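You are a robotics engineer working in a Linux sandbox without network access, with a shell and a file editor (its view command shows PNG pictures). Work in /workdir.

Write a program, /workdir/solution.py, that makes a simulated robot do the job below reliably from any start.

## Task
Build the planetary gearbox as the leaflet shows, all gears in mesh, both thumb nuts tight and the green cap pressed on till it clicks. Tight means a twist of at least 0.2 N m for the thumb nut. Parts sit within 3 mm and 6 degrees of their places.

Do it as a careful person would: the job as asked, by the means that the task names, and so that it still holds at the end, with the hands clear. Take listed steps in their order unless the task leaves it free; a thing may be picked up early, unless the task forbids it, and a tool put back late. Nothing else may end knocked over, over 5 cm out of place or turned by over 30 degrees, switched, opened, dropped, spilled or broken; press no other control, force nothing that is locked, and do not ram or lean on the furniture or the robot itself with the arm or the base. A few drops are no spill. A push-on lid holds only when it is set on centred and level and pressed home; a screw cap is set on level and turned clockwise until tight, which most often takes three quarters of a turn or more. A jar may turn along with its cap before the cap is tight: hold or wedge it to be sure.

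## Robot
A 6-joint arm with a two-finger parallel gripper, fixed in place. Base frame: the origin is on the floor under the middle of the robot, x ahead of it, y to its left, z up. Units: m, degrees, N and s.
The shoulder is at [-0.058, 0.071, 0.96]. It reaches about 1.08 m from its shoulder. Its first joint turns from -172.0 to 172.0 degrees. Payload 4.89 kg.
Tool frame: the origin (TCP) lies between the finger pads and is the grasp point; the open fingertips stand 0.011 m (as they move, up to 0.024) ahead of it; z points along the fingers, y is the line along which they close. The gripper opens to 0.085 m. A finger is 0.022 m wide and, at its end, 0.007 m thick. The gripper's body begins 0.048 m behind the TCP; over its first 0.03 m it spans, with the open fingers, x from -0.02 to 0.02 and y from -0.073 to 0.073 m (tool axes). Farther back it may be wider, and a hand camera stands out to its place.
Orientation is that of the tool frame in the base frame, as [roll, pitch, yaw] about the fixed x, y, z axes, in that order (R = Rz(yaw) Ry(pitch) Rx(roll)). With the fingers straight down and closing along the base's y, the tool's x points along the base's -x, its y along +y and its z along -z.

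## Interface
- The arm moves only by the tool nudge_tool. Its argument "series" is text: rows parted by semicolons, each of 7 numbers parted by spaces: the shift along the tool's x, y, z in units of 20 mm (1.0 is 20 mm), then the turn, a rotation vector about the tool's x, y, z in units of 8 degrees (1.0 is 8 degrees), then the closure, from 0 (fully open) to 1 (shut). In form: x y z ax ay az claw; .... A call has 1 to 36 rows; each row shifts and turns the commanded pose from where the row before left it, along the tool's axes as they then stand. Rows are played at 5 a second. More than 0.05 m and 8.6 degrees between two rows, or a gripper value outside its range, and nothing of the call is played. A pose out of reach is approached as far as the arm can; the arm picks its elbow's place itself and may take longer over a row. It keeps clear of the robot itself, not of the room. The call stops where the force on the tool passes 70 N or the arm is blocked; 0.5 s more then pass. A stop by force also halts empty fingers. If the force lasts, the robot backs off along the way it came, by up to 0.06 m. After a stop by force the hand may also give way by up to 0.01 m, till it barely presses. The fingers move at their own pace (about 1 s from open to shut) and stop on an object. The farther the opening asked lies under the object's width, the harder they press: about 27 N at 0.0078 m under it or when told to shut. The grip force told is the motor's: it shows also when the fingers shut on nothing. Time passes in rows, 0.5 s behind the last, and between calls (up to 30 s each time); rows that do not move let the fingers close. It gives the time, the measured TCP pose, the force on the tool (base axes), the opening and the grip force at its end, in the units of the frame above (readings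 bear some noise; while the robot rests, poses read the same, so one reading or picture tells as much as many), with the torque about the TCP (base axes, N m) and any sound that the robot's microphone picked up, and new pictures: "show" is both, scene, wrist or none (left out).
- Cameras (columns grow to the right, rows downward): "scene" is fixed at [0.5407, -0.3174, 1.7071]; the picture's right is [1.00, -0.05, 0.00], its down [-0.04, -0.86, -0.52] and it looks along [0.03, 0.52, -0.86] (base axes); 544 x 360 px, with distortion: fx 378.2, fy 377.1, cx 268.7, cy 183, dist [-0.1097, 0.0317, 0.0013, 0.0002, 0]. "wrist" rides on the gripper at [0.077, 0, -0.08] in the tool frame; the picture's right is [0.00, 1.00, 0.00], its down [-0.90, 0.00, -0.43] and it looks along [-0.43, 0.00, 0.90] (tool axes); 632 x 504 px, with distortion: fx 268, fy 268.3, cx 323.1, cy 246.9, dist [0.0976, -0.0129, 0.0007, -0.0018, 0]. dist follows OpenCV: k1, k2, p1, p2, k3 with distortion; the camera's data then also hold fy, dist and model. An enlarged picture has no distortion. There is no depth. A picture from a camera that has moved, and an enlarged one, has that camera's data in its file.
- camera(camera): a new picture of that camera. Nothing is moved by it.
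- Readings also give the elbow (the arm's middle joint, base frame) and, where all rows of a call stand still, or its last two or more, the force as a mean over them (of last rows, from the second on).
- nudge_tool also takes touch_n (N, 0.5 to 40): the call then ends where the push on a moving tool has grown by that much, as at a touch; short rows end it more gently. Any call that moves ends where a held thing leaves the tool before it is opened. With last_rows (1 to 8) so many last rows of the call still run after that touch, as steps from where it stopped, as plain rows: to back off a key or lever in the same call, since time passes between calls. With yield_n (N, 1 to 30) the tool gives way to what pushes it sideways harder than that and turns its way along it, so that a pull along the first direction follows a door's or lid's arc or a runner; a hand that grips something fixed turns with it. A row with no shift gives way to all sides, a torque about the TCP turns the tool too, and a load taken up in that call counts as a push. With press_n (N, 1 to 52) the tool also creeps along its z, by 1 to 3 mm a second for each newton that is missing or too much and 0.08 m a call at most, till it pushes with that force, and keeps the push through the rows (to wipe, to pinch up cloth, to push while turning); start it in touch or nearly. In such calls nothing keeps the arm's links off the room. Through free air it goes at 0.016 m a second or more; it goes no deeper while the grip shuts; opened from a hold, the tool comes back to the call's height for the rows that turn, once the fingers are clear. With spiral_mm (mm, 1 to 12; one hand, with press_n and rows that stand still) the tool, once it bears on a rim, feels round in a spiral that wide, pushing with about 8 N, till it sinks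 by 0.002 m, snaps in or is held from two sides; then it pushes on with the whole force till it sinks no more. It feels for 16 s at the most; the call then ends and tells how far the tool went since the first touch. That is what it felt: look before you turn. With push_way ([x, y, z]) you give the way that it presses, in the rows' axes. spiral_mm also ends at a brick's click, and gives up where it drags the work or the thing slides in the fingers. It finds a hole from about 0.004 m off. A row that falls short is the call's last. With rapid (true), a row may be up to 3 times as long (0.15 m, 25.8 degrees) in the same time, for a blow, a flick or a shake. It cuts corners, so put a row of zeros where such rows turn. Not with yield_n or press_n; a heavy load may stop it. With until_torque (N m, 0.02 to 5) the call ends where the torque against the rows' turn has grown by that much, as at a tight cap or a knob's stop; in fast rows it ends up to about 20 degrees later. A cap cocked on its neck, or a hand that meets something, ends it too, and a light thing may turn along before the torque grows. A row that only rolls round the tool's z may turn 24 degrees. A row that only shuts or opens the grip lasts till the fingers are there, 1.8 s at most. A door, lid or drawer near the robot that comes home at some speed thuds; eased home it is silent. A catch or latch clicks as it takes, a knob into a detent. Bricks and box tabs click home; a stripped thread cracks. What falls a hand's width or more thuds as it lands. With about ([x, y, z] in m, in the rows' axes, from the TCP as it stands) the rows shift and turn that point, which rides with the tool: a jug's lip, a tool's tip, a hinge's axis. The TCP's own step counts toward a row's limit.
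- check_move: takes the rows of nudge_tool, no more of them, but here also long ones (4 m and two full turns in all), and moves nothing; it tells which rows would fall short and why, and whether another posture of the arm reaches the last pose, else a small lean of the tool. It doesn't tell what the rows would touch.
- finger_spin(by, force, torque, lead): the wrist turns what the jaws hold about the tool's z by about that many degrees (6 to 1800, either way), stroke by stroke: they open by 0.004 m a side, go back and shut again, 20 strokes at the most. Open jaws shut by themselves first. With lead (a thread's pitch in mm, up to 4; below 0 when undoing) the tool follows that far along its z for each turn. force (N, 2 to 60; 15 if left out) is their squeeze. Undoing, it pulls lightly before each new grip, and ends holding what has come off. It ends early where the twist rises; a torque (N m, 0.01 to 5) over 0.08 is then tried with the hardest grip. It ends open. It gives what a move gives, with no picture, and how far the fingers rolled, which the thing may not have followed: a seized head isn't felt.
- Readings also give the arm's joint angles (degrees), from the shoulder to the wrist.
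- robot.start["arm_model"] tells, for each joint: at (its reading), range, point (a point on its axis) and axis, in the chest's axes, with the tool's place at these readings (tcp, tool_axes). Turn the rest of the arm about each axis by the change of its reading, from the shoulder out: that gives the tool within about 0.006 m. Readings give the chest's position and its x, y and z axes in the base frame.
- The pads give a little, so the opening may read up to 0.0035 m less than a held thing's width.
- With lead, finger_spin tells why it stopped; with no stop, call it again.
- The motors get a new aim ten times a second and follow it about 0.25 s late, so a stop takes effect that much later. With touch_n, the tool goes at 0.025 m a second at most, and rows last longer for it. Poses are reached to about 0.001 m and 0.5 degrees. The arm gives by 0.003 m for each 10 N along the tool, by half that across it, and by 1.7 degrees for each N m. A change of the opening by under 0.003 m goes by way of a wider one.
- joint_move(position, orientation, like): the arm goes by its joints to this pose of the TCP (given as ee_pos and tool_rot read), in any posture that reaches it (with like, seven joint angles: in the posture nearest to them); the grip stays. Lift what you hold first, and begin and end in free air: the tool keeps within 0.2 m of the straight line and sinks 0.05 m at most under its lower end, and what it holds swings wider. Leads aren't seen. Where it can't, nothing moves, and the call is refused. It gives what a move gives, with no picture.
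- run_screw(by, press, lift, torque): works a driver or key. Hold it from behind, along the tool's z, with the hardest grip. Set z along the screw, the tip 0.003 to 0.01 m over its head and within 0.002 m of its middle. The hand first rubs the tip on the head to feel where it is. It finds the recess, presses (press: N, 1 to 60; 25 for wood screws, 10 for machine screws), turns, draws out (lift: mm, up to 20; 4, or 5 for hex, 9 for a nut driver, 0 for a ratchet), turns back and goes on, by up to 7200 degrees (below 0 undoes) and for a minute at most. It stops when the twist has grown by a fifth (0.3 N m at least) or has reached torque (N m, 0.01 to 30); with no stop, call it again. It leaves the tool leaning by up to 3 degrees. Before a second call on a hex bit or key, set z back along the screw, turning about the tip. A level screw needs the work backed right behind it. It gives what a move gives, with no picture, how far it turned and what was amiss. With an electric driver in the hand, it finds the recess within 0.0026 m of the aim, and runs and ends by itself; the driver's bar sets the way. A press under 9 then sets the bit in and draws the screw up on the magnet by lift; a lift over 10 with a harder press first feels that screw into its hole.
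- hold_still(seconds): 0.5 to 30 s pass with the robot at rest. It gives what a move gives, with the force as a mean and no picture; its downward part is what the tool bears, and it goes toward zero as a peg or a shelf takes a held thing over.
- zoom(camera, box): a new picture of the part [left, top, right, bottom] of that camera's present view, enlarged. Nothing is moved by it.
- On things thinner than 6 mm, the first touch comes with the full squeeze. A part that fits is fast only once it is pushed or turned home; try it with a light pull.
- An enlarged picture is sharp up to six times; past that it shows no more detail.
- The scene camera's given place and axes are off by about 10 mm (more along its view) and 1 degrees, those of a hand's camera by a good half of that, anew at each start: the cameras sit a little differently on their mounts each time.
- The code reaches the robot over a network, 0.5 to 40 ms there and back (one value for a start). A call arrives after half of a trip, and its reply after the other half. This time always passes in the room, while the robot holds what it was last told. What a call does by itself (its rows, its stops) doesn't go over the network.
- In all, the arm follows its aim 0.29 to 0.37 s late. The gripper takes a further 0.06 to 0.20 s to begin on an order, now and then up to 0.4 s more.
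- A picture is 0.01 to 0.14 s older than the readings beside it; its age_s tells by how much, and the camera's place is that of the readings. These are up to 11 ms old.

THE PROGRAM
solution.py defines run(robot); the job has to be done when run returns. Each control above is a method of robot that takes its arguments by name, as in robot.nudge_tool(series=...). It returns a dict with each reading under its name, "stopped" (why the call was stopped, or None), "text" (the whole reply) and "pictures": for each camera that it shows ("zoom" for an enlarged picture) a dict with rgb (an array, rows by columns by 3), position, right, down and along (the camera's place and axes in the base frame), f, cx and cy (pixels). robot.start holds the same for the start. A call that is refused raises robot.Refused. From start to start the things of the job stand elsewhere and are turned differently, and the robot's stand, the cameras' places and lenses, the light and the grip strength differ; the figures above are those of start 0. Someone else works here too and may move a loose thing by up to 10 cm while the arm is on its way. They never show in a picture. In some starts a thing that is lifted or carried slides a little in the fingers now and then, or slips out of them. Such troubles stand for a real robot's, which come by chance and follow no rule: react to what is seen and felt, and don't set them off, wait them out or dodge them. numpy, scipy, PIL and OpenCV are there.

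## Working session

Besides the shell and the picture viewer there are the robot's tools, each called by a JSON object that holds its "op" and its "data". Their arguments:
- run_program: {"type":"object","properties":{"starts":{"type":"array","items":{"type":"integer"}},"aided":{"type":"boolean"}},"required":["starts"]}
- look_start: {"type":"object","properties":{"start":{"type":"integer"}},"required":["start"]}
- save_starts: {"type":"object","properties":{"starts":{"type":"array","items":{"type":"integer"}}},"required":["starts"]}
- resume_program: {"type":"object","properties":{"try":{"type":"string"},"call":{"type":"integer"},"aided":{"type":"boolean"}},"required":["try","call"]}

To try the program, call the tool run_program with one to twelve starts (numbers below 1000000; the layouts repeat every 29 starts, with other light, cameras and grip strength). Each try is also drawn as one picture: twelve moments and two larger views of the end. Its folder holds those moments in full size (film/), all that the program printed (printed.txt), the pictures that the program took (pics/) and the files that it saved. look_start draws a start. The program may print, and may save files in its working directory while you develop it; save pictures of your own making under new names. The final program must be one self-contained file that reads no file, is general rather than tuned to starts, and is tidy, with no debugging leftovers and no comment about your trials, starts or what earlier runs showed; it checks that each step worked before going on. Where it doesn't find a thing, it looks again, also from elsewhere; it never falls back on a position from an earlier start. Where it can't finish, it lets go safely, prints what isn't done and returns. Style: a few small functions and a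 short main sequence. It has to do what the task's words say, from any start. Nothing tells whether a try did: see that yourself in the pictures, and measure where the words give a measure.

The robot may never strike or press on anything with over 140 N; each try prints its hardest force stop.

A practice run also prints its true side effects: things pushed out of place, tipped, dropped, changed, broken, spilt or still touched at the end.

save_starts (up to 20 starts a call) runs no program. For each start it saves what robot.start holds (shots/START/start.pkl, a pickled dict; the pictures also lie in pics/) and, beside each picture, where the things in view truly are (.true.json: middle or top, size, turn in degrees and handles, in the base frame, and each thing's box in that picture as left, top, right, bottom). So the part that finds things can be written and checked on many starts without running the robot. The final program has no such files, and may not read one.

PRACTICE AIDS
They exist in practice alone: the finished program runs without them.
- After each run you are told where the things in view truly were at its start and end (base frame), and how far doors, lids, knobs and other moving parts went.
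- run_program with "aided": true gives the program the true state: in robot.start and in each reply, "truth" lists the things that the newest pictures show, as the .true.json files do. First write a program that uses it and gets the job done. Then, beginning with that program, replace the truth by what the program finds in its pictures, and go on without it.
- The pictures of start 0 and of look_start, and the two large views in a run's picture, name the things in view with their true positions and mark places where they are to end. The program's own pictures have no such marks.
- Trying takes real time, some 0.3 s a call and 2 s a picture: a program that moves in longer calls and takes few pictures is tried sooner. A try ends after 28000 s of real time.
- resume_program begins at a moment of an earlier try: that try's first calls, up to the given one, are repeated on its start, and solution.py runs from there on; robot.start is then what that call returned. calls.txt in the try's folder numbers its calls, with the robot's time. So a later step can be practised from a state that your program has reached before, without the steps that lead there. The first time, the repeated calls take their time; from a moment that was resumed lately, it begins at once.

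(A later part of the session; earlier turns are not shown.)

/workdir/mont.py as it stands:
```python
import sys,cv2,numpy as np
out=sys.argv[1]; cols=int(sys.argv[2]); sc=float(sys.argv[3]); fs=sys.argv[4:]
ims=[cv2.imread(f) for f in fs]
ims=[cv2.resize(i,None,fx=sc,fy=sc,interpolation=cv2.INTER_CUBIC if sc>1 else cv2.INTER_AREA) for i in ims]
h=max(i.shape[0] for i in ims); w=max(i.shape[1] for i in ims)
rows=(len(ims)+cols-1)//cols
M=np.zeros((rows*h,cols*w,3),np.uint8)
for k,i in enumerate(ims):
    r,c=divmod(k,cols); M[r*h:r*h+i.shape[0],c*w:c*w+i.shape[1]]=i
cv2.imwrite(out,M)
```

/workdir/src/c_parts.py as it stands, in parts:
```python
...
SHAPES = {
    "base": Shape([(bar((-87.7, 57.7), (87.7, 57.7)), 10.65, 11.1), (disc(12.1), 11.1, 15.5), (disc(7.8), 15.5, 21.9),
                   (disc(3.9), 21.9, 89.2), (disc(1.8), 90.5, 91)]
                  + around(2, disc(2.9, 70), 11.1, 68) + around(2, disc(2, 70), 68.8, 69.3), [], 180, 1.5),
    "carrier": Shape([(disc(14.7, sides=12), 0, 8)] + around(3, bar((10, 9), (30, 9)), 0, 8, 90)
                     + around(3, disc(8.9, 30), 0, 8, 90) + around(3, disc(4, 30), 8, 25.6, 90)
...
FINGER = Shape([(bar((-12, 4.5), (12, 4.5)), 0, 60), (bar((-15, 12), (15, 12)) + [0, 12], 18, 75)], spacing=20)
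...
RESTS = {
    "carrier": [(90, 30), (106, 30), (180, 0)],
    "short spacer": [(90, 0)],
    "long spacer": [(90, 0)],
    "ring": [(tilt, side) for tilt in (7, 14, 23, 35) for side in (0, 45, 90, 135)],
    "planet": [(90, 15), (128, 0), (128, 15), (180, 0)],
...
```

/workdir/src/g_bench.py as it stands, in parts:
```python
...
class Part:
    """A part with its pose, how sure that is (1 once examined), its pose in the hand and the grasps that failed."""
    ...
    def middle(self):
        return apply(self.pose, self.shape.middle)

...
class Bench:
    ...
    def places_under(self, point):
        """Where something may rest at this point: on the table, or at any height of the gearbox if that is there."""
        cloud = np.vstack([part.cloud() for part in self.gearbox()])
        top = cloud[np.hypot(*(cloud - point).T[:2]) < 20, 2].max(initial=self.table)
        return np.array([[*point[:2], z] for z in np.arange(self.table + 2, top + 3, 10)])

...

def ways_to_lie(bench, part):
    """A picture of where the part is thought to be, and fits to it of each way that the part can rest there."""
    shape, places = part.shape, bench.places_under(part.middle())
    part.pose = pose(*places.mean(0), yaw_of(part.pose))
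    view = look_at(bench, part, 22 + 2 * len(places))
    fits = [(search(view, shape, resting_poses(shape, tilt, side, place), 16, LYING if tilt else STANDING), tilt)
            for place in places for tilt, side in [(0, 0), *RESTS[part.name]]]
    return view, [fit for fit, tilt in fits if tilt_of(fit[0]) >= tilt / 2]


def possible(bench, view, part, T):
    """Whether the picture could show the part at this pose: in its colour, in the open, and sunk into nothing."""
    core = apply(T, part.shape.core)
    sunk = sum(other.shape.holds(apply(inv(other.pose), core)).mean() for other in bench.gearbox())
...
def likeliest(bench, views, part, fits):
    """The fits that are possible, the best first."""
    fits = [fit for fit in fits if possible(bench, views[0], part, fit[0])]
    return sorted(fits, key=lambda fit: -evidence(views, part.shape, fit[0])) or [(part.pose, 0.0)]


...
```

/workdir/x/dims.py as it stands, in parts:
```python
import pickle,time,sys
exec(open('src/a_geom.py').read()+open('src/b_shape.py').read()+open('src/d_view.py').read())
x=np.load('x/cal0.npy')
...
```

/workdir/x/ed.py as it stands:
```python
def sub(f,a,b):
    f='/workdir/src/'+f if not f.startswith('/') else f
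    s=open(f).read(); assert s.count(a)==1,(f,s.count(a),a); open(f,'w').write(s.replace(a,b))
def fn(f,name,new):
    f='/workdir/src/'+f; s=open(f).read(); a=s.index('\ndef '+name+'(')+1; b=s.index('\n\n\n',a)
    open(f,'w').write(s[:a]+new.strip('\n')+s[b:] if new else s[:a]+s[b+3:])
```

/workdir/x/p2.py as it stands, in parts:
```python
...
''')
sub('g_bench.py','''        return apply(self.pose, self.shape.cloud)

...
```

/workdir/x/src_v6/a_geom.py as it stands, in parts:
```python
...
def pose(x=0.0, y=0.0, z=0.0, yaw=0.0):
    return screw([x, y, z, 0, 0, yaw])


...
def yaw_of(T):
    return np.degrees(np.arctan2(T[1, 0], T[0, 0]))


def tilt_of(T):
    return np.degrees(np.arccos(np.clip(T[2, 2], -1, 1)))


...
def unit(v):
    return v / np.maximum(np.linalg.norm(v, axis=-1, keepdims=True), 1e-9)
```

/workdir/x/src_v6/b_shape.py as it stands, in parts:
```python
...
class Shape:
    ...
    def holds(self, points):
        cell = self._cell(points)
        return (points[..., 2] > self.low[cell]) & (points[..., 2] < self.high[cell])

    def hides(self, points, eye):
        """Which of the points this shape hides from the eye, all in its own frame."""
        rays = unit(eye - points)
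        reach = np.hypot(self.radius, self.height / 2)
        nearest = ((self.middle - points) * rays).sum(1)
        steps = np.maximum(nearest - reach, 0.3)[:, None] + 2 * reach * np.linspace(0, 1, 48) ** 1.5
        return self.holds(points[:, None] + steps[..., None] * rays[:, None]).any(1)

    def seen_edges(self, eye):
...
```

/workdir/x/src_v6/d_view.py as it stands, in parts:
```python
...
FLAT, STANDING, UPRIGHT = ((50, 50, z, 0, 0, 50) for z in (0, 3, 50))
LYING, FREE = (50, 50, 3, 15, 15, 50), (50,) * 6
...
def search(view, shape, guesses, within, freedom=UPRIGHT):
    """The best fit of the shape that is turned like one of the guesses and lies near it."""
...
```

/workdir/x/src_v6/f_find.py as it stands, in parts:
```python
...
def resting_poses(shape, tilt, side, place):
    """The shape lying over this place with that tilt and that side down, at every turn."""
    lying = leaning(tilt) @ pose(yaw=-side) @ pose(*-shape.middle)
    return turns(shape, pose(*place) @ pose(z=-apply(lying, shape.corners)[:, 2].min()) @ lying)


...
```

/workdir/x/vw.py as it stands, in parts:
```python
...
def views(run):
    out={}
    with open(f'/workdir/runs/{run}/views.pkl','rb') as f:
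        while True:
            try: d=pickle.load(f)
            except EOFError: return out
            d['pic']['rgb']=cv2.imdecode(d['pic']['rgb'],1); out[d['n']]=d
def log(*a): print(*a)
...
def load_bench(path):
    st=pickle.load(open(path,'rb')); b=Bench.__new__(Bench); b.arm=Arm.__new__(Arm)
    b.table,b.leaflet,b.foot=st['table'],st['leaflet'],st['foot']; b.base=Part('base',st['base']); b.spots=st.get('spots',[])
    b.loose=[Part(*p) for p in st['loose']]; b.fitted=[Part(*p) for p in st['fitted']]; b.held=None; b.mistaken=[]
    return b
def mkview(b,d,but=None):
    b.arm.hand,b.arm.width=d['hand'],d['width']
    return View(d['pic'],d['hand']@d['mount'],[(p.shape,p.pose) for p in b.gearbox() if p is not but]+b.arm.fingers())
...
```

```bash
cd /workdir && python3 - <<'E'
exec(open('x/ed.py').read())
fn('g_bench.py','ways_to_lie','''
def ways_to_lie(bench, part):
    """A picture of where the part is thought to be, and fits to it of each way that the part can rest there."""
    shape, places = part.shape, bench.places_under(part.middle())
    part.pose = pose(*places.mean(0), yaw_of(part.pose))
    view, fits = look_at(bench, part, 22 + 2 * len(places)), []
    for tilt, side in [(0, 0), *RESTS[part.name]]:
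        for place in places[:2] if tilt and part.name == "ring" else places:  # a leaning ring has its foot low down
            T, support = search(view, shape, resting_poses(shape, tilt, side, place), 16, LYING if tilt else STANDING)
            if tilt_of(T) >= tilt / 2:
                fits.append((T, support))
    return view, fits
''')
sub('b_shape.py','''        steps = np.maximum(nearest - reach, 0.3)[:, None] + 2 * reach * np.linspace(0, 1, 48) ** 1.5
        return self.holds(points[:, None] + steps[..., None] * rays[:, None]).any(1)
''','''        hit = np.linalg.norm(points + nearest[:, None] * rays - self.middle, axis=1) < reach + 0.5
        if hit.any():
            steps = np.maximum(nearest[hit] - reach, 0.3)[:, None] + 2 * reach * np.linspace(0, 1, 48) ** 1.5
            hit[hit] = self.holds(points[hit, None] + steps[..., None] * rays[hit, None]).any(1)
        return hit
''')
E
cat > x/t6.py <<'E'
exec(open('x/vw.py').read())
import re
cv2.setNumThreads(1)
def old(self, points, eye):
    rays = unit(eye - points); reach = np.hypot(self.radius, self.height / 2); nearest = ((self.middle - points) * rays).sum(1)
    steps = np.maximum(nearest - reach, 0.3)[:, None] + 2 * reach * np.linspace(0, 1, 48) ** 1.5
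    return self.holds(points[:, None] + steps[..., None] * rays[:, None]).any(1)
rng=np.random.default_rng(0); bad=tot=0
for s in [*SHAPES.values(),FINGER]:
    for _ in range(10):
        p=np.r_[rng.normal(0,s.radius,(1500,3)),s.edges[:,0]]; e=unit(rng.normal(size=3))*rng.uniform(100,400)
        a,b=old(s,p,e),s.hides(p,e); bad+=(a!=b).sum(); tot+=a.sum()
    assert len(s.hides(np.zeros((0,3)),e))==0
print('hides mismatches',bad,'of',tot)
for run in sys.argv[1:]:
    vs=views(run); b=load_bench(f'runs/{run}/state11.pkl'); on=False; k=0
    for l in open(f'runs/{run}/log.txt'):
        on|='=== step 11' in l
        m=re.search(r'c(\d+)\] examine ring \[(.*?)\] (\d+):([\d.]+)',l)
        if on and m and float(m[4])>0.7 and k<3:
            k+=1; mid=np.array(m[2].split(),float); part=Part('ring',pose(*mid[:2],742))
            look_at=lambda *a: mkview(b,vs[int(m[1])])
            t=time.process_time(); v,f=ways_to_lie(b,part); T,s=likeliest(b,[v],part,f)[0]
            print(run,m[1],'was',m[3],m[4],'now %.0f %.2f'%(tilt_of(T),s),'cpu %.0f'%(time.process_time()-t),flush=True)
E
export OMP_NUM_THREADS=1 OPENBLAS_NUM_THREADS=1; (timeout 170 python3 x/t6.py 049_start2 049_start15 049_start1 > v/a.txt 2>&1 &  timeout 170 python3 x/t6.py 049_start113 049_start9 049_start6 > v/b.txt 2>&1; wait); cat v/a.txt v/b.txt
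```

```text
hides mismatches 0 of 167141
049_start2 345 was 0 0.85 now 0 0.85 cpu 6
049_start2 358 was 31 0.90 now 31 0.90 cpu 20
049_start2 375 was 31 0.88 now 31 0.87 cpu 22
049_start15 365 was 0 0.85 now 0 0.85 cpu 6
049_start15 389 was 18 0.83 now 18 0.83 cpu 18
049_start15 422 was 31 0.89 now 31 0.89 cpu 21
049_start1 329 was 0 0.85 now 0 0.84 cpu 6
049_start1 353 was 13 0.86 now 13 0.86 cpu 15
049_start1 396 was 0 0.85 now 0 0.85 cpu 7
hides mismatches 0 of 167141
049_start113 535 was 0 0.87 now 0 0.87 cpu 6
049_start113 563 was 30 0.84 now 30 0.84 cpu 21
049_start113 633 was 18 0.89 now 18 0.89 cpu 8
049_start9 425 was 0 0.83 now 0 0.83 cpu 7
049_start9 468 was 0 0.73 now 0 0.73 cpu 8
049_start9 483 was 25 0.87 now 25 0.87 cpu 22
049_start6 377 was 0 0.79 now 0 0.79 cpu 6
049_start6 390 was 17 0.82 now 17 0.81 cpu 19
049_start6 494 was 5 0.86 now 5 0.86 cpu 7
```

```bash
cd /workdir && python3 final.py && python3 -c "import solution" && cp solution.py x/final_v2.py && diff x/final_v1.py solution.py; grep -nE "open\(|log\(|overlay|truth|pickle" solution.py
```

```text
1530 lines; long: []
170,171c170,174
<         steps = np.maximum(nearest - reach, 0.3)[:, None] + 2 * reach * np.linspace(0, 1, 48) ** 1.5
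<         return self.holds(points[:, None] + steps[..., None] * rays[:, None]).any(1)
---
>         hit = np.linalg.norm(points + nearest[:, None] * rays - self.middle, axis=1) < reach + 0.5
>         if hit.any():
>             steps = np.maximum(nearest[hit] - reach, 0.3)[:, None] + 2 * reach * np.linspace(0, 1, 48) ** 1.5
>             hit[hit] = self.holds(points[hit, None] + steps[..., None] * rays[hit, None]).any(1)
>         return hit
246c249
<     "ring": [],
---
>     "ring": [(tilt, side) for tilt in (7, 14, 23, 35) for side in (0, 45, 90, 135)],
920,922c923,929
<     view = look_at(bench, part, 22 + 2 * len(places))
<     return view, [search(view, shape, resting_poses(shape, tilt, side, place), 16, LYING if tilt else STANDING)
<                   for place in places for tilt, side in [(0, 0), *RESTS[part.name]]]
---
>     view, fits = look_at(bench, part, 22 + 2 * len(places)), []
>     for tilt, side in [(0, 0), *RESTS[part.name]]:
>         for place in places[:2] if tilt and part.name == "ring" else places:  # a leaning ring has its foot low down
>             T, support = search(view, shape, resting_poses(shape, tilt, side, place), 16, LYING if tilt else STANDING)
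>             if tilt_of(T) >= tilt / 2:
>                 fits.append((T, support))
>     return view, fits
955a963
>     hints = list(patches(view, missing, bench.table + 2)) if missing else []
959c967,969
<     for T in patches(view, missing, bench.table + 2) if missing else []:
---
>             if name == missing and not convincing(name, support):
>                 hints.append(T)
>     for T in hints:
```

{"op": "run_program", "data": {"starts": [124,125,126,127,128,129,130,131,132,133,134,135]}}

```text
start 124: the program ran to its end; ended at 1086 s after 564 calls; force stops 0; side effects: none; picture: runs/050_start124/film.png
truly, at the start (base frame, m): gearbox base middle [0.621, 0.352, 0.785], turned -45.0 degrees; planet carrier middle [0.539, 0.69, 0.754], turned -36.0 degrees; short spacer middle [0.45, 0.679, 0.749], turned 57.0 degrees; short spacer middle [0.479, 0.454, 0.749], turned -2.0 degrees; ring gear middle [0.506, 0.563, 0.749], turned -46.0 degrees; planet gear middle [0.519, 0.309, 0.75], turned -146.0 degrees; planet gear middle [0.386, 0.464, 0.754], turned -32.0 degrees; planet gear middle [0.455, 0.288, 0.75], turned 17.0 degrees; sun gear middle [0.389, 0.671, 0.758], turned 117.0 degrees; planet carrier middle [0.965, -0.003, 0.754], turned -179.0 degrees; long spacer middle [0.472, 0.211, 0.749], turned -131.0 degrees; long spacer middle [0.698, -0.022, 0.749], turned 34.0 degrees; ring gear middle [0.817, 0.234, 0.749], turned -45.0 degrees; planet gear middle [0.563, 0.202, 0.75], turned -76.0 degrees; planet gear middle [0.71, 0.173, 0.754], turned 160.0 degrees; planet gear middle [0.707, 0.447, 0.75], turned -23.0 degrees
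truly, at the end (base frame, m): gearbox base middle [0.621, 0.352, 0.785], turned -45.0 degrees; planet carrier middle [0.627, 0.358, 0.769], turned -44.0 degrees; ring gear middle [0.621, 0.352, 0.797], turned -45.0 degrees; planet gear middle [0.642, 0.374, 0.773], turned -120.0 degrees; planet gear middle [0.629, 0.323, 0.802], turned 1.0 degrees; planet gear middle [0.642, 0.373, 0.802], turned 30.0 degrees; sun gear middle [0.621, 0.353, 0.806], turned 135.0 degrees; planet carrier middle [0.614, 0.354, 0.798], turned 74.0 degrees; long spacer middle [0.671, 0.303, 0.783], turned -90.0 degrees; long spacer middle [0.572, 0.402, 0.783], turned 30.0 degrees; ring gear middle [0.621, 0.353, 0.768], turned -45.0 degrees; planet gear middle [0.629, 0.323, 0.773], turned -1.0 degrees; planet gear middle [0.592, 0.36, 0.802], turned -178.0 degrees; planet gear middle [0.592, 0.36, 0.773], turned -60.0 degrees; sun gear middle [0.621, 0.352, 0.777], turned 135.0 degrees; hand crank middle [0.624, 0.35, 0.828], turned -45.0 degrees
Trying again: the fingers did not get hold of the carrier
Trying again: the fingers did not get hold of the carrier
Trying again: the carrier has to be taken hold of anew
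The gearbox is built.

start 125: the program ran to its end; ended at 1030 s after 555 calls; force stops 0; side effects: none; picture: runs/050_start125/film.png
truly, at the start (base frame, m): gearbox base middle [0.656, 0.246, 0.785], turned -45.0 degrees; planet carrier middle [0.452, 0.314, 0.758], turned -138.0 degrees; short spacer middle [0.325, 0.282, 0.745], turned 141.0 degrees; short spacer middle [0.64, 0.587, 0.745], turned 90.0 degrees; ring gear middle [0.538, 0.442, 0.749], turned -45.0 degrees; planet gear middle [0.568, 0.169, 0.75], turned 135.0 degrees; planet gear middle [0.488, 0.15, 0.75], turned 135.0 degrees; planet gear middle [0.259, 0.48, 0.75], turned 54.0 degrees; sun gear middle [0.41, 0.484, 0.758], turned 64.0 degrees; planet carrier middle [1.06, 0.003, 0.754], turned 33.0 degrees; long spacer middle [0.605, 0.116, 0.749], turned 138.0 degrees; long spacer middle [0.768, -0.051, 0.753], turned -157.0 degrees; ring gear middle [0.832, 0.132, 0.749], turned -33.0 degrees; planet gear middle [0.534, 0.218, 0.75], turned 21.0 degrees; planet gear middle [0.706, 0.346, 0.75], turned -59.0 degrees; planet gear middle [0.847, -0.087, 0.754], turned -122.0 degrees
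truly, at the end (base frame, m): gearbox base middle [0.656, 0.246, 0.785], turned -45.0 degrees; planet carrier middle [0.661, 0.251, 0.769], turned -46.0 degrees; ring gear middle [0.656, 0.246, 0.797], turned -45.0 degrees; planet gear middle [0.677, 0.267, 0.773], turned -179.0 degrees; planet gear middle [0.627, 0.254, 0.802], turned 149.0 degrees; planet gear middle [0.677, 0.267, 0.802], turned -1.0 degrees; sun gear middle [0.656, 0.246, 0.806], turned 15.0 degrees; planet carrier middle [0.649, 0.248, 0.798], turned 75.0 degrees; long spacer middle [0.705, 0.196, 0.783], turned 138.0 degrees; long spacer middle [0.607, 0.296, 0.783], turned -142.0 degrees; ring gear middle [0.656, 0.246, 0.768], turned -45.0 degrees; planet gear middle [0.627, 0.254, 0.773], turned 1.0 degrees; planet gear middle [0.663, 0.217, 0.773], turned -150.0 degrees; planet gear middle [0.663, 0.217, 0.802], turned -153.0 degrees; sun gear middle [0.656, 0.246, 0.777], turned 15.0 degrees; hand crank middle [0.659, 0.243, 0.828], turned -45.0 degrees
Trying again: the short spacer has to be taken hold of anew
Trying again: the carrier has to be taken hold of anew
The gearbox is built.

start 126: the program ran to its end; ended at 1105 s after 598 calls; force stops 0; side effects: none; picture: runs/050_start126/film.png
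truly, at the start (base frame, m): gearbox base middle [0.624, 0.212, 0.785], turned -45.0 degrees; planet carrier middle [0.421, 0.516, 0.758], turned -45.0 degrees; short spacer middle [0.527, 0.033, 0.745], turned 61.0 degrees; short spacer middle [0.594, 0.099, 0.745], turned -145.0 degrees; ring gear middle [0.511, 0.403, 0.749], turned -45.0 degrees; planet gear middle [0.514, 0.136, 0.75], turned -64.0 degrees; planet gear middle [0.491, 0.561, 0.75], turned 166.0 degrees; planet gear middle [0.669, 0.313, 0.75], turned 60.0 degrees; sun gear middle [0.264, 0.264, 0.754], turned -116.0 degrees; planet carrier middle [0.984, -0.056, 0.754], turned 123.0 degrees; long spacer middle [0.67, -0.128, 0.749], turned -46.0 degrees; long spacer middle [0.572, -0.059, 0.749], turned -76.0 degrees; ring gear middle [0.817, 0.093, 0.749], turned -45.0 degrees; planet gear middle [0.752, -0.147, 0.754], turned -52.0 degrees; planet gear middle [0.83, -0.132, 0.754], turned -65.0 degrees; planet gear middle [0.783, 0.003, 0.754], turned 49.0 degrees
truly, at the end (base frame, m): gearbox base middle [0.624, 0.212, 0.785], turned -46.0 degrees; planet carrier middle [0.63, 0.217, 0.769], turned -46.0 degrees; ring gear middle [0.624, 0.212, 0.768], turned 134.0 degrees; planet gear middle [0.632, 0.183, 0.773], turned -121.0 degrees; planet gear middle [0.595, 0.22, 0.802], turned 118.0 degrees; planet gear middle [0.596, 0.22, 0.773], turned 29.0 degrees; sun gear middle [0.624, 0.212, 0.777], turned -165.0 degrees; planet carrier middle [0.616, 0.214, 0.798], turned 75.0 degrees; long spacer middle [0.673, 0.162, 0.783], turned -116.0 degrees; ring gear middle [0.624, 0.212, 0.797], turned -46.0 degrees; planet gear middle [0.632, 0.183, 0.802], turned -62.0 degrees; planet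 gear middle [0.645, 0.233, 0.802], turned -30.0 degrees; planet gear middle [0.645, 0.233, 0.773], turned 89.0 degrees; sun gear middle [0.624, 0.213, 0.806], turned 134.0 degrees; hand crank middle [0.627, 0.21, 0.828], turned -46.0 degrees; thumb nut middle [0.673, 0.162, 0.81], turned 14.0 degrees
Trying again: stopped in row 15: the held thing left the tool; the commanded pose is now the measured one
Trying again: the carrier has to be taken hold of anew
Trying again: the carrier has to be taken hold of anew
Trying again: the cap has to be taken hold of anew
The gearbox is built.

start 127: the program ran to its end; ended at 1132 s after 602 calls; force stops 0; side effects: none; picture: runs/050_start127/film.png
truly, at the start (base frame, m): gearbox base middle [0.636, 0.292, 0.785], turned 131.0 degrees; planet carrier middle [0.351, 0.543, 0.758], turned -4.0 degrees; short spacer middle [0.212, 0.434, 0.749], turned 101.0 degrees; short spacer middle [0.385, 0.163, 0.745], turned -70.0 degrees; ring gear middle [0.467, 0.442, 0.749], turned -45.0 degrees; planet gear middle [0.51, 0.202, 0.75], turned 153.0 degrees; planet gear middle [0.297, 0.375, 0.754], turned -27.0 degrees; planet gear middle [0.378, 0.321, 0.754], turned 59.0 degrees; sun gear middle [0.473, 0.59, 0.754], turned -129.0 degrees; planet carrier middle [0.753, -0.084, 0.758], turned 142.0 degrees; long spacer middle [0.898, -0.086, 0.749], turned -102.0 degrees; long spacer middle [0.679, -0.143, 0.749], turned -167.0 degrees; ring gear middle [0.781, 0.128, 0.749], turned -45.0 degrees; planet gear middle [0.478, 0.056, 0.75], turned -179.0 degrees; planet gear middle [0.649, 0.034, 0.754], turned -81.0 degrees; planet gear middle [0.537, 0.097, 0.75], turned 119.0 degrees
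truly, at the end (base frame, m): gearbox base middle [0.635, 0.292, 0.785], turned 131.0 degrees; planet carrier middle [0.628, 0.294, 0.769], turned 72.0 degrees; ring gear middle [0.635, 0.292, 0.797], turned -49.0 degrees; planet gear middle [0.607, 0.301, 0.773], turned 146.0 degrees; planet gear middle [0.641, 0.262, 0.802], turned -92.0 degrees; planet gear middle [0.658, 0.312, 0.773], turned 56.0 degrees; sun gear middle [0.636, 0.292, 0.777], turned -170.0 degrees; planet carrier middle [0.637, 0.284, 0.798], turned -170.0 degrees; long spacer middle [0.589, 0.345, 0.783], turned -47.0 degrees; long spacer middle [0.681, 0.239, 0.783], turned 174.0 degrees; ring gear middle [0.635, 0.292, 0.768], turned -49.0 degrees; planet gear middle [0.607, 0.302, 0.802], turned -152.0 degrees; planet gear middle [0.658, 0.311, 0.802], turned 117.0 degrees; planet gear middle [0.641, 0.262, 0.773], turned -154.0 degrees; sun gear middle [0.636, 0.292, 0.806], turned 130.0 degrees; hand crank middle [0.639, 0.289, 0.828], turned -50.0 degrees
Trying again: the planet is no longer where it was
Trying again: stopped in row 8: the held thing left the tool; the commanded pose is now the measured one
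Trying again: the planet has to be taken hold of anew
Trying again: the planet has to be taken hold of anew
Trying again: the fingers did not get hold of the crank
The gearbox is built.

start 128: the program ran to its end; ended at 1298 s after 623 calls; force stops 0; side effects: gb nut0 on the floor; picture: runs/050_start128/film.png
truly, at the start (base frame, m): gearbox base middle [0.544, 0.339, 0.785], turned 127.0 degrees; planet carrier middle [0.376, 0.695, 0.758], turned -45.0 degrees; short spacer middle [0.259, 0.504, 0.749], turned -15.0 degrees; short spacer middle [0.255, 0.554, 0.749], turned -19.0 degrees; ring gear middle [0.467, 0.583, 0.749], turned -45.0 degrees; planet gear middle [0.433, 0.448, 0.754], turned 172.0 degrees; planet gear middle [0.541, 0.707, 0.75], turned -37.0 degrees; planet gear middle [0.284, 0.357, 0.75], turned 24.0 degrees; sun gear middle [0.333, 0.558, 0.758], turned 127.0 degrees; planet carrier middle [0.738, 0.029, 0.758], turned 175.0 degrees; long spacer middle [0.491, 0.224, 0.749], turned 81.0 degrees; long spacer middle [0.659, 0.076, 0.753], turned -169.0 degrees; ring gear middle [0.777, 0.276, 0.749], turned -44.0 degrees; planet gear middle [0.948, 0.078, 0.75], turned -109.0 degrees; planet gear middle [0.779, 0.119, 0.754], turned -122.0 degrees; planet gear middle [0.608, 0.134, 0.754], turned -40.0 degrees
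truly, at the end (base frame, m): gearbox base middle [0.544, 0.339, 0.785], turned 127.0 degrees; planet carrier middle [0.55, 0.343, 0.798], turned -52.0 degrees; short spacer middle [0.502, 0.395, 0.757], turned -73.0 degrees; ring gear middle [0.544, 0.339, 0.797], turned -53.0 degrees; planet gear middle [0.568, 0.357, 0.773], turned 173.0 degrees; planet gear middle [0.548, 0.309, 0.802], turned -69.0 degrees; planet gear middle [0.548, 0.309, 0.773], turned 52.0 degrees; sun gear middle [0.544, 0.339, 0.777], turned 127.0 degrees; planet carrier middle [0.537, 0.342, 0.769], turned 67.0 degrees; long spacer middle [0.586, 0.283, 0.783], turned 88.0 degrees; long spacer middle [0.502, 0.395, 0.783], turned -179.0 degrees; ring gear middle [0.544, 0.339, 0.768], turned -53.0 degrees; planet gear middle [0.568, 0.357, 0.802], turned 141.0 degrees; planet gear middle [0.516, 0.35, 0.802], turned -99.0 degrees; planet gear middle [0.517, 0.351, 0.773], turned -67.0 degrees; sun gear middle [0.544, 0.339, 0.806], turned 128.0 degrees
Trying again: stopped in row 8: the held thing left the tool; the commanded pose is now the measured one
Trying again: the planet has to be taken hold of anew
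Trying again: the planet has to be taken hold of anew
Trying again: the planet has to be taken hold of anew
Trying again: stopped in row 8: the held thing left the tool; the commanded pose is now the measured one
Stopped: no nut is to be found. Not fitted: nut, crank, cap.

start 129: the program ran to its end; ended at 1109 s after 589 calls; force stops 0; side effects: none; picture: runs/050_start129/film.png
truly, at the start (base frame, m): gearbox base middle [0.628, 0.194, 0.785], turned -48.0 degrees; planet carrier middle [0.417, 0.527, 0.758], turned 71.0 degrees; short spacer middle [0.492, 0.02, 0.745], turned 32.0 degrees; short spacer middle [0.349, 0.46, 0.749], turned -50.0 degrees; ring gear middle [0.503, 0.407, 0.749], turned -45.0 degrees; planet gear middle [0.55, 0.544, 0.75], turned 165.0 degrees; planet gear middle [0.478, 0.108, 0.75], turned -101.0 degrees; planet gear middle [0.366, 0.271, 0.754], turned 16.0 degrees; sun gear middle [0.237, 0.437, 0.754], turned 120.0 degrees; planet carrier middle [0.737, -0.084, 0.758], turned 1.0 degrees; long spacer middle [0.753, 0.305, 0.749], turned -98.0 degrees; long spacer middle [0.551, -0.003, 0.749], turned -41.0 degrees; ring gear middle [0.817, 0.093, 0.749], turned -45.0 degrees; planet gear middle [0.582, 0.065, 0.75], turned 62.0 degrees; planet gear middle [0.948, 0.178, 0.75], turned 129.0 degrees; planet gear middle [0.643, -0.124, 0.75], turned 37.0 degrees
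truly, at the end (base frame, m): gearbox base middle [0.628, 0.194, 0.785], turned -48.0 degrees; planet carrier middle [0.621, 0.196, 0.798], turned 73.0 degrees; ring gear middle [0.628, 0.194, 0.797], turned -47.0 degrees; planet gear middle [0.65, 0.214, 0.802], turned 117.0 degrees; planet gear middle [0.635, 0.165, 0.773], turned -153.0 degrees; planet gear middle [0.65, 0.214, 0.773], turned 27.0 degrees; sun gear middle [0.628, 0.194, 0.777], turned 72.0 degrees; planet carrier middle [0.621, 0.196, 0.769], turned 73.0 degrees; long spacer middle [0.675, 0.142, 0.783], turned -112.0 degrees; long spacer middle [0.581, 0.245, 0.783], turned -15.0 degrees; ring gear middle [0.628, 0.194, 0.768], turned -48.0 degrees; planet gear middle [0.6, 0.203, 0.773], turned 58.0 degrees; planet gear middle [0.635, 0.165, 0.802], turned 147.0 degrees; planet gear middle [0.6, 0.203, 0.802], turned 59.0 degrees; sun gear middle [0.628, 0.194, 0.806], turned 13.0 degrees; hand crank middle [0.631, 0.191, 0.828], turned -47.0 degrees
Trying again: the long spacer is no longer where it was
The gearbox is built.

start 130: the program ran to its end; ended at 1635 s after 598 calls; force stops 0; side effects: none; picture: runs/050_start130/film.png
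truly, at the start (base frame, m): gearbox base middle [0.733, -0.289, 0.785], turned -146.0 degrees; planet carrier middle [1.033, -0.075, 0.758], turned -97.0 degrees; short spacer middle [0.564, -0.194, 0.745], turned 162.0 degrees; short spacer middle [0.773, -0.033, 0.749], turned 138.0 degrees; ring gear middle [0.902, -0.149, 0.749], turned -135.0 degrees; planet gear middle [0.865, 0.018, 0.754], turned -134.0 degrees; planet gear middle [0.682, -0.174, 0.75], turned 96.0 degrees; planet gear middle [0.733, -0.062, 0.754], turned -45.0 degrees; sun gear middle [0.708, 0.047, 0.754], turned -47.0 degrees; planet carrier middle [0.43, -0.338, 0.758], turned -14.0 degrees; long spacer middle [0.346, -0.381, 0.753], turned -133.0 degrees; long spacer middle [0.44, -0.465, 0.753], turned 131.0 degrees; ring gear middle [0.586, -0.468, 0.749], turned -135.0 degrees; planet gear middle [0.534, -0.146, 0.75], turned 130.0 degrees; planet gear middle [0.357, -0.463, 0.754], turned -25.0 degrees; planet gear middle [0.524, -0.395, 0.754], turned -180.0 degrees
truly, at the end (base frame, m): gearbox base middle [0.732, -0.288, 0.785], turned -145.0 degrees; planet carrier middle [0.724, -0.288, 0.798], turned 93.0 degrees; short spacer middle [0.675, -0.327, 0.757], turned -142.0 degrees; ring gear middle [0.732, -0.288, 0.768], turned -145.0 degrees; planet gear middle [0.749, -0.313, 0.802], turned -158.0 degrees; planet gear middle [0.745, -0.261, 0.773], turned 21.0 degrees; planet gear middle [0.702, -0.29, 0.773], turned -39.0 degrees; sun gear middle [0.732, -0.288, 0.777], turned -86.0 degrees; planet carrier middle [0.736, -0.294, 0.769], turned -146.0 degrees; long spacer middle [0.674, -0.327, 0.783], turned 174.0 degrees; ring gear middle [0.732, -0.288, 0.797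], turned -145.0 degrees; planet gear middle [0.702, -0.289, 0.802], turned 144.0 degrees; planet gear middle [0.745, -0.261, 0.802], turned -38.0 degrees; planet gear middle [0.749, -0.313, 0.773], turned -160.0 degrees; sun gear middle [0.722, -0.316, 0.805], turned 19.0 degrees; thumb nut middle [0.776, -0.092, 0.751], turned -53.0 degrees
Trying again: the carrier is no longer where it was
Trying again: stopped in row 8: the held thing left the tool; the commanded pose is now the measured one
Trying again: the carrier has to be taken hold of anew
Trying again: stopped in row 17: the held thing left the tool; the commanded pose is now the measured one
Trying again: there is no room to take hold of the sun
Trying again: there is no room to take hold of the sun
Trying again: there is no room to take hold of the sun
Trying again: there is no room to take hold of the sun
Trying again: there is no room to take hold of the sun
Trying again: there is no room to take hold of the sun
Trying again: there is no room to take hold of the sun
Trying again: there is no room to take hold of the sun
Trying again: there is no room to take hold of the sun
Trying again: there is no room to take hold of the sun
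Trying again: there is no room to take hold of the sun
Trying again: there is no room to take hold of the sun
Trying again: there is no room to take hold of the sun
Trying again: there is no room to take hold of the sun
Stopped: a step keeps failing. Not fitted: sun, nut, nut, crank, cap.

start 131: the program ran to its end; ended at 1038 s after 560 calls; force stops 0; side effects: none; picture: runs/050_start131/film.png
truly, at the start (base frame, m): gearbox base middle [0.645, 0.241, 0.785], turned -47.0 degrees; planet carrier middle [0.427, 0.521, 0.758], turned -123.0 degrees; short spacer middle [0.484, 0.145, 0.745], turned -129.0 degrees; short spacer middle [0.612, 0.082, 0.745], turned 69.0 degrees; ring gear middle [0.529, 0.44, 0.749], turned -42.0 degrees; planet gear middle [0.311, 0.378, 0.754], turned -168.0 degrees; planet gear middle [0.753, 0.322, 0.75], turned 117.0 degrees; planet gear middle [0.542, 0.174, 0.75], turned -15.0 degrees; sun gear middle [0.608, 0.628, 0.754], turned 114.0 degrees; planet carrier middle [0.956, 0.041, 0.758], turned -155.0 degrees; long spacer middle [0.556, 0.089, 0.749], turned 171.0 degrees; long spacer middle [0.781, -0.035, 0.753], turned -2.0 degrees; ring gear middle [0.841, 0.121, 0.749], turned -47.0 degrees; planet gear middle [0.918, -0.038, 0.754], turned 76.0 degrees; planet gear middle [1.089, 0.139, 0.75], turned -75.0 degrees; planet gear middle [0.829, 0.0, 0.754], turned -47.0 degrees
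truly, at the end (base frame, m): gearbox base middle [0.645, 0.24, 0.785], turned -47.0 degrees; planet carrier middle [0.65, 0.246, 0.769], turned -46.0 degrees; short spacer middle [0.693, 0.189, 0.757], turned 68.0 degrees; ring gear middle [0.645, 0.24, 0.768], turned -46.0 degrees; planet gear middle [0.652, 0.211, 0.802], turned 119.0 degrees; planet gear middle [0.652, 0.212, 0.773], turned 59.0 degrees; planet gear middle [0.616, 0.249, 0.773], turned -31.0 degrees; sun gear middle [0.645, 0.24, 0.777], turned 134.0 degrees; planet carrier middle [0.65, 0.245, 0.798], turned -46.0 degrees; long spacer middle [0.693, 0.189, 0.783], turned 179.0 degrees; ring gear middle [0.645, 0.24, 0.797], turned -47.0 degrees; planet gear middle [0.666, 0.261, 0.802], turned 88.0 degrees; planet gear middle [0.616, 0.249, 0.802], turned -62.0 degrees; planet gear middle [0.666, 0.261, 0.773], turned -2.0 degrees; sun gear middle [0.645, 0.24, 0.806], turned -167.0 degrees; hand crank middle [0.647, 0.238, 0.828], turned -47.0 degrees
Trying again: the planet has to be taken hold of anew
Trying again: the sun has to be taken hold of anew
The gearbox is built.

start 132: the program ran to its end; ended at 973 s after 527 calls; force stops 0; side effects: none; picture: runs/050_start132/film.png
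truly, at the start (base frame, m): gearbox base middle [0.624, 0.397, 0.785], turned 48.0 degrees; planet carrier middle [0.353, 0.674, 0.758], turned -160.0 degrees; short spacer middle [0.337, 0.454, 0.749], turned -59.0 degrees; short spacer middle [0.437, 0.24, 0.745], turned -127.0 degrees; ring gear middle [0.467, 0.583, 0.749], turned -45.0 degrees; planet gear middle [0.527, 0.45, 0.75], turned -18.0 degrees; planet gear middle [0.29, 0.378, 0.75], turned 70.0 degrees; planet gear middle [0.293, 0.491, 0.754], turned -152.0 degrees; sun gear middle [0.48, 0.732, 0.754], turned 88.0 degrees; planet carrier middle [0.906, 0.069, 0.754], turned 133.0 degrees; long spacer middle [0.455, 0.276, 0.749], turned -30.0 degrees; long spacer middle [0.81, 0.048, 0.753], turned 148.0 degrees; ring gear middle [0.81, 0.233, 0.749], turned 112.0 degrees; planet gear middle [0.579, 0.496, 0.75], turned -151.0 degrees; planet gear middle [0.566, 0.105, 0.75], turned -9.0 degrees; planet gear middle [0.848, -0.023, 0.75], turned -138.0 degrees
truly, at the end (base frame, m): gearbox base middle [0.624, 0.397, 0.785], turned 48.0 degrees; planet carrier middle [0.63, 0.392, 0.769], turned -133.0 degrees; ring gear middle [0.624, 0.397, 0.768], turned 48.0 degrees; planet gear middle [0.646, 0.377, 0.773], turned -88.0 degrees; planet gear middle [0.596, 0.387, 0.802], turned 62.0 degrees; planet gear middle [0.646, 0.377, 0.802], turned 151.0 degrees; sun gear middle [0.624, 0.397, 0.777], turned 48.0 degrees; planet carrier middle [0.63, 0.392, 0.798], turned -132.0 degrees; long spacer middle [0.671, 0.449, 0.783], turned -138.0 degrees; ring gear middle [0.624, 0.397, 0.797], turned -132.0 degrees; planet gear middle [0.595, 0.388, 0.773], turned -147.0 degrees; planet gear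 middle [0.63, 0.426, 0.773], turned 62.0 degrees; planet gear middle [0.631, 0.426, 0.802], turned -87.0 degrees; sun gear middle [0.624, 0.397, 0.806], turned -72.0 degrees; hand crank middle [0.622, 0.394, 0.828], turned -132.0 degrees; thumb nut middle [0.577, 0.345, 0.81], turned -38.0 degrees
The gearbox is built.

start 133: the program ran to its end; ended at 963 s after 525 calls; force stops 0; side effects: none; picture: runs/050_start133/film.png
truly, at the start (base frame, m): gearbox base middle [0.55, 0.259, 0.785], turned 26.0 degrees; planet carrier middle [0.306, 0.553, 0.758], turned -45.0 degrees; short spacer middle [0.505, 0.098, 0.745], turned 161.0 degrees; short spacer middle [0.362, 0.097, 0.745], turned -70.0 degrees; ring gear middle [0.369, 0.438, 0.749], turned -149.0 degrees; planet gear middle [0.397, 0.185, 0.75], turned -14.0 degrees; planet gear middle [0.335, 0.147, 0.75], turned -150.0 degrees; planet gear middle [0.285, 0.179, 0.75], turned -111.0 degrees; sun gear middle [0.205, 0.33, 0.758], turned 18.0 degrees; planet carrier middle [0.822, 0.037, 0.758], turned -45.0 degrees; long spacer middle [0.654, 0.021, 0.753], turned 92.0 degrees; long spacer middle [0.485, -0.025, 0.749], turned -143.0 degrees; ring gear middle [0.711, 0.128, 0.749], turned -45.0 degrees; planet gear middle [0.857, 0.192, 0.75], turned 86.0 degrees; planet gear middle [0.894, -0.072, 0.75], turned 131.0 degrees; planet gear middle [0.702, 0.007, 0.754], turned -45.0 degrees
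truly, at the end (base frame, m): gearbox base middle [0.55, 0.259, 0.785], turned 25.0 degrees; planet carrier middle [0.554, 0.265, 0.798], turned -35.0 degrees; ring gear middle [0.55, 0.259, 0.797], turned -154.0 degrees; planet gear middle [0.52, 0.262, 0.773], turned -18.0 degrees; planet gear middle [0.563, 0.232, 0.773], turned 162.0 degrees; planet gear middle [0.567, 0.284, 0.773], turned -79.0 degrees; sun gear middle [0.55, 0.259, 0.777], turned -35.0 degrees; planet carrier middle [0.555, 0.265, 0.769], turned -35.0 degrees; long spacer middle [0.613, 0.289, 0.783], turned -151.0 degrees; ring gear middle [0.55, 0.259, 0.768], turned -155.0 degrees; planet gear middle [0.563, 0.232, 0.802], turned 41.0 degrees; planet gear middle [0.567, 0.284, 0.802], turned 161.0 degrees; planet gear middle [0.52, 0.261, 0.802], turned -19.0 degrees; sun gear middle [0.55, 0.259, 0.806], turned 146.0 degrees; hand crank middle [0.547, 0.257, 0.828], turned -155.0 degrees; thumb nut middle [0.487, 0.229, 0.81], turned -2.0 degrees
The gearbox is built.

start 134: the program ran to its end; ended at 1024 s after 540 calls; force stops 0; side effects: none; picture: runs/050_start134/film.png
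truly, at the start (base frame, m): gearbox base middle [0.585, 0.175, 0.785], turned -45.0 degrees; planet carrier middle [0.377, 0.493, 0.758], turned -45.0 degrees; short spacer middle [0.484, 0.0, 0.745], turned -175.0 degrees; short spacer middle [0.675, 0.311, 0.745], turned 78.0 degrees; ring gear middle [0.469, 0.382, 0.749], turned -45.0 degrees; planet gear middle [0.333, 0.236, 0.754], turned -29.0 degrees; planet gear middle [0.466, 0.151, 0.75], turned -107.0 degrees; planet gear middle [0.184, 0.277, 0.75], turned 149.0 degrees; sun gear middle [0.278, 0.429, 0.758], turned -73.0 degrees; planet carrier middle [0.89, -0.062, 0.758], turned -57.0 degrees; long spacer middle [0.518, -0.042, 0.749], turned 144.0 degrees; long spacer middle [0.877, -0.218, 0.749], turned 179.0 degrees; ring gear middle [0.8, 0.05, 0.749], turned -57.0 degrees; planet gear middle [0.661, -0.134, 0.754], turned -7.0 degrees; planet gear middle [0.921, 0.086, 0.75], turned 3.0 degrees; planet gear middle [0.534, 0.034, 0.75], turned -141.0 degrees
truly, at the end (base frame, m): gearbox base middle [0.585, 0.175, 0.785], turned -45.0 degrees; planet carrier middle [0.591, 0.181, 0.769], turned -45.0 degrees; ring gear middle [0.585, 0.175, 0.768], turned 135.0 degrees; planet gear middle [0.607, 0.197, 0.773], turned -1.0 degrees; planet gear middle [0.556, 0.183, 0.773], turned -120.0 degrees; planet gear middle [0.606, 0.197, 0.802], turned 121.0 degrees; sun gear middle [0.585, 0.176, 0.806], turned -105.0 degrees; planet carrier middle [0.591, 0.181, 0.798], turned -44.0 degrees; long spacer middle [0.635, 0.126, 0.783], turned -171.0 degrees; ring gear middle [0.585, 0.175, 0.797], turned -45.0 degrees; planet gear middle [0.556, 0.183, 0.802], turned 31.0 degrees; planet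 gear middle [0.593, 0.146, 0.802], turned -31.0 degrees; planet gear middle [0.593, 0.147, 0.773], turned 149.0 degrees; sun gear middle [0.585, 0.176, 0.777], turned -165.0 degrees; hand crank middle [0.588, 0.173, 0.828], turned -45.0 degrees; thumb nut middle [0.635, 0.126, 0.81], turned -63.0 degrees
The gearbox is built.

start 135: the program ran to its end; ended at 1034 s after 568 calls; force stops 0; side effects: none; picture: runs/050_start135/film.png
truly, at the start (base frame, m): gearbox base middle [0.692, 0.219, 0.785], turned -42.0 degrees; planet carrier middle [0.487, 0.558, 0.758], turned 16.0 degrees; short spacer middle [0.409, 0.171, 0.745], turned -64.0 degrees; short spacer middle [0.388, 0.469, 0.749], turned -25.0 degrees; ring gear middle [0.563, 0.424, 0.749], turned -46.0 degrees; planet gear middle [0.463, 0.396, 0.754], turned 43.0 degrees; planet gear middle [0.729, 0.334, 0.75], turned 55.0 degrees; planet gear middle [0.311, 0.416, 0.754], turned 109.0 degrees; sun gear middle [0.36, 0.311, 0.758], turned -167.0 degrees; planet carrier middle [1.053, -0.091, 0.754], turned 3.0 degrees; long spacer middle [0.631, 0.019, 0.749], turned -8.0 degrees; long spacer middle [0.762, 0.027, 0.753], turned 22.0 degrees; ring gear middle [0.887, 0.093, 0.749], turned -45.0 degrees; planet gear middle [0.669, 0.095, 0.75], turned 53.0 degrees; planet gear middle [0.618, 0.143, 0.75], turned 54.0 degrees; planet gear middle [0.605, 0.073, 0.75], turned 7.0 degrees
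truly, at the end (base frame, m): gearbox base middle [0.693, 0.219, 0.785], turned -42.0 degrees; planet carrier middle [0.698, 0.224, 0.769], turned -43.0 degrees; ring gear middle [0.692, 0.219, 0.797], turned -42.0 degrees; planet gear middle [0.701, 0.19, 0.802], turned -26.0 degrees; planet gear middle [0.701, 0.19, 0.773], turned -26.0 degrees; planet gear middle [0.713, 0.241, 0.802], turned 64.0 degrees; sun gear middle [0.692, 0.219, 0.777], turned -164.0 degrees; planet carrier middle [0.685, 0.221, 0.798], turned 77.0 degrees; long spacer middle [0.744, 0.172, 0.783], turned 68.0 degrees; ring gear middle [0.693, 0.219, 0.768], turned -42.0 degrees; planet gear middle [0.663, 0.225, 0.773], turned 64.0 degrees; planet gear middle [0.713, 0.241, 0.773], turned 94.0 degrees; planet gear middle [0.663, 0.226, 0.802], turned 33.0 degrees; sun gear middle [0.693, 0.219, 0.806], turned 137.0 degrees; hand crank middle [0.696, 0.217, 0.828], turned -43.0 degrees; thumb nut middle [0.744, 0.172, 0.81], turned 119.0 degrees
Trying again: the fingers did not get hold of the carrier
Trying again: the planet is no longer where it was
Trying again: the carrier has to be taken hold of anew
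The gearbox is built.
```

```bash
cd /workdir && fs=$(ls runs/050_start130/pics/*_zoom.png | sort -V | tail -8); echo $fs; python3 mont.py v/m.png 4 0.7 $fs
```

```text
runs/050_start130/pics/645_zoom.png runs/050_start130/pics/646_zoom.png runs/050_start130/pics/647_zoom.png runs/050_start130/pics/648_zoom.png runs/050_start130/pics/649_zoom.png runs/050_start130/pics/650_zoom.png runs/050_start130/pics/652_zoom.png runs/050_start130/pics/655_zoom.png
```

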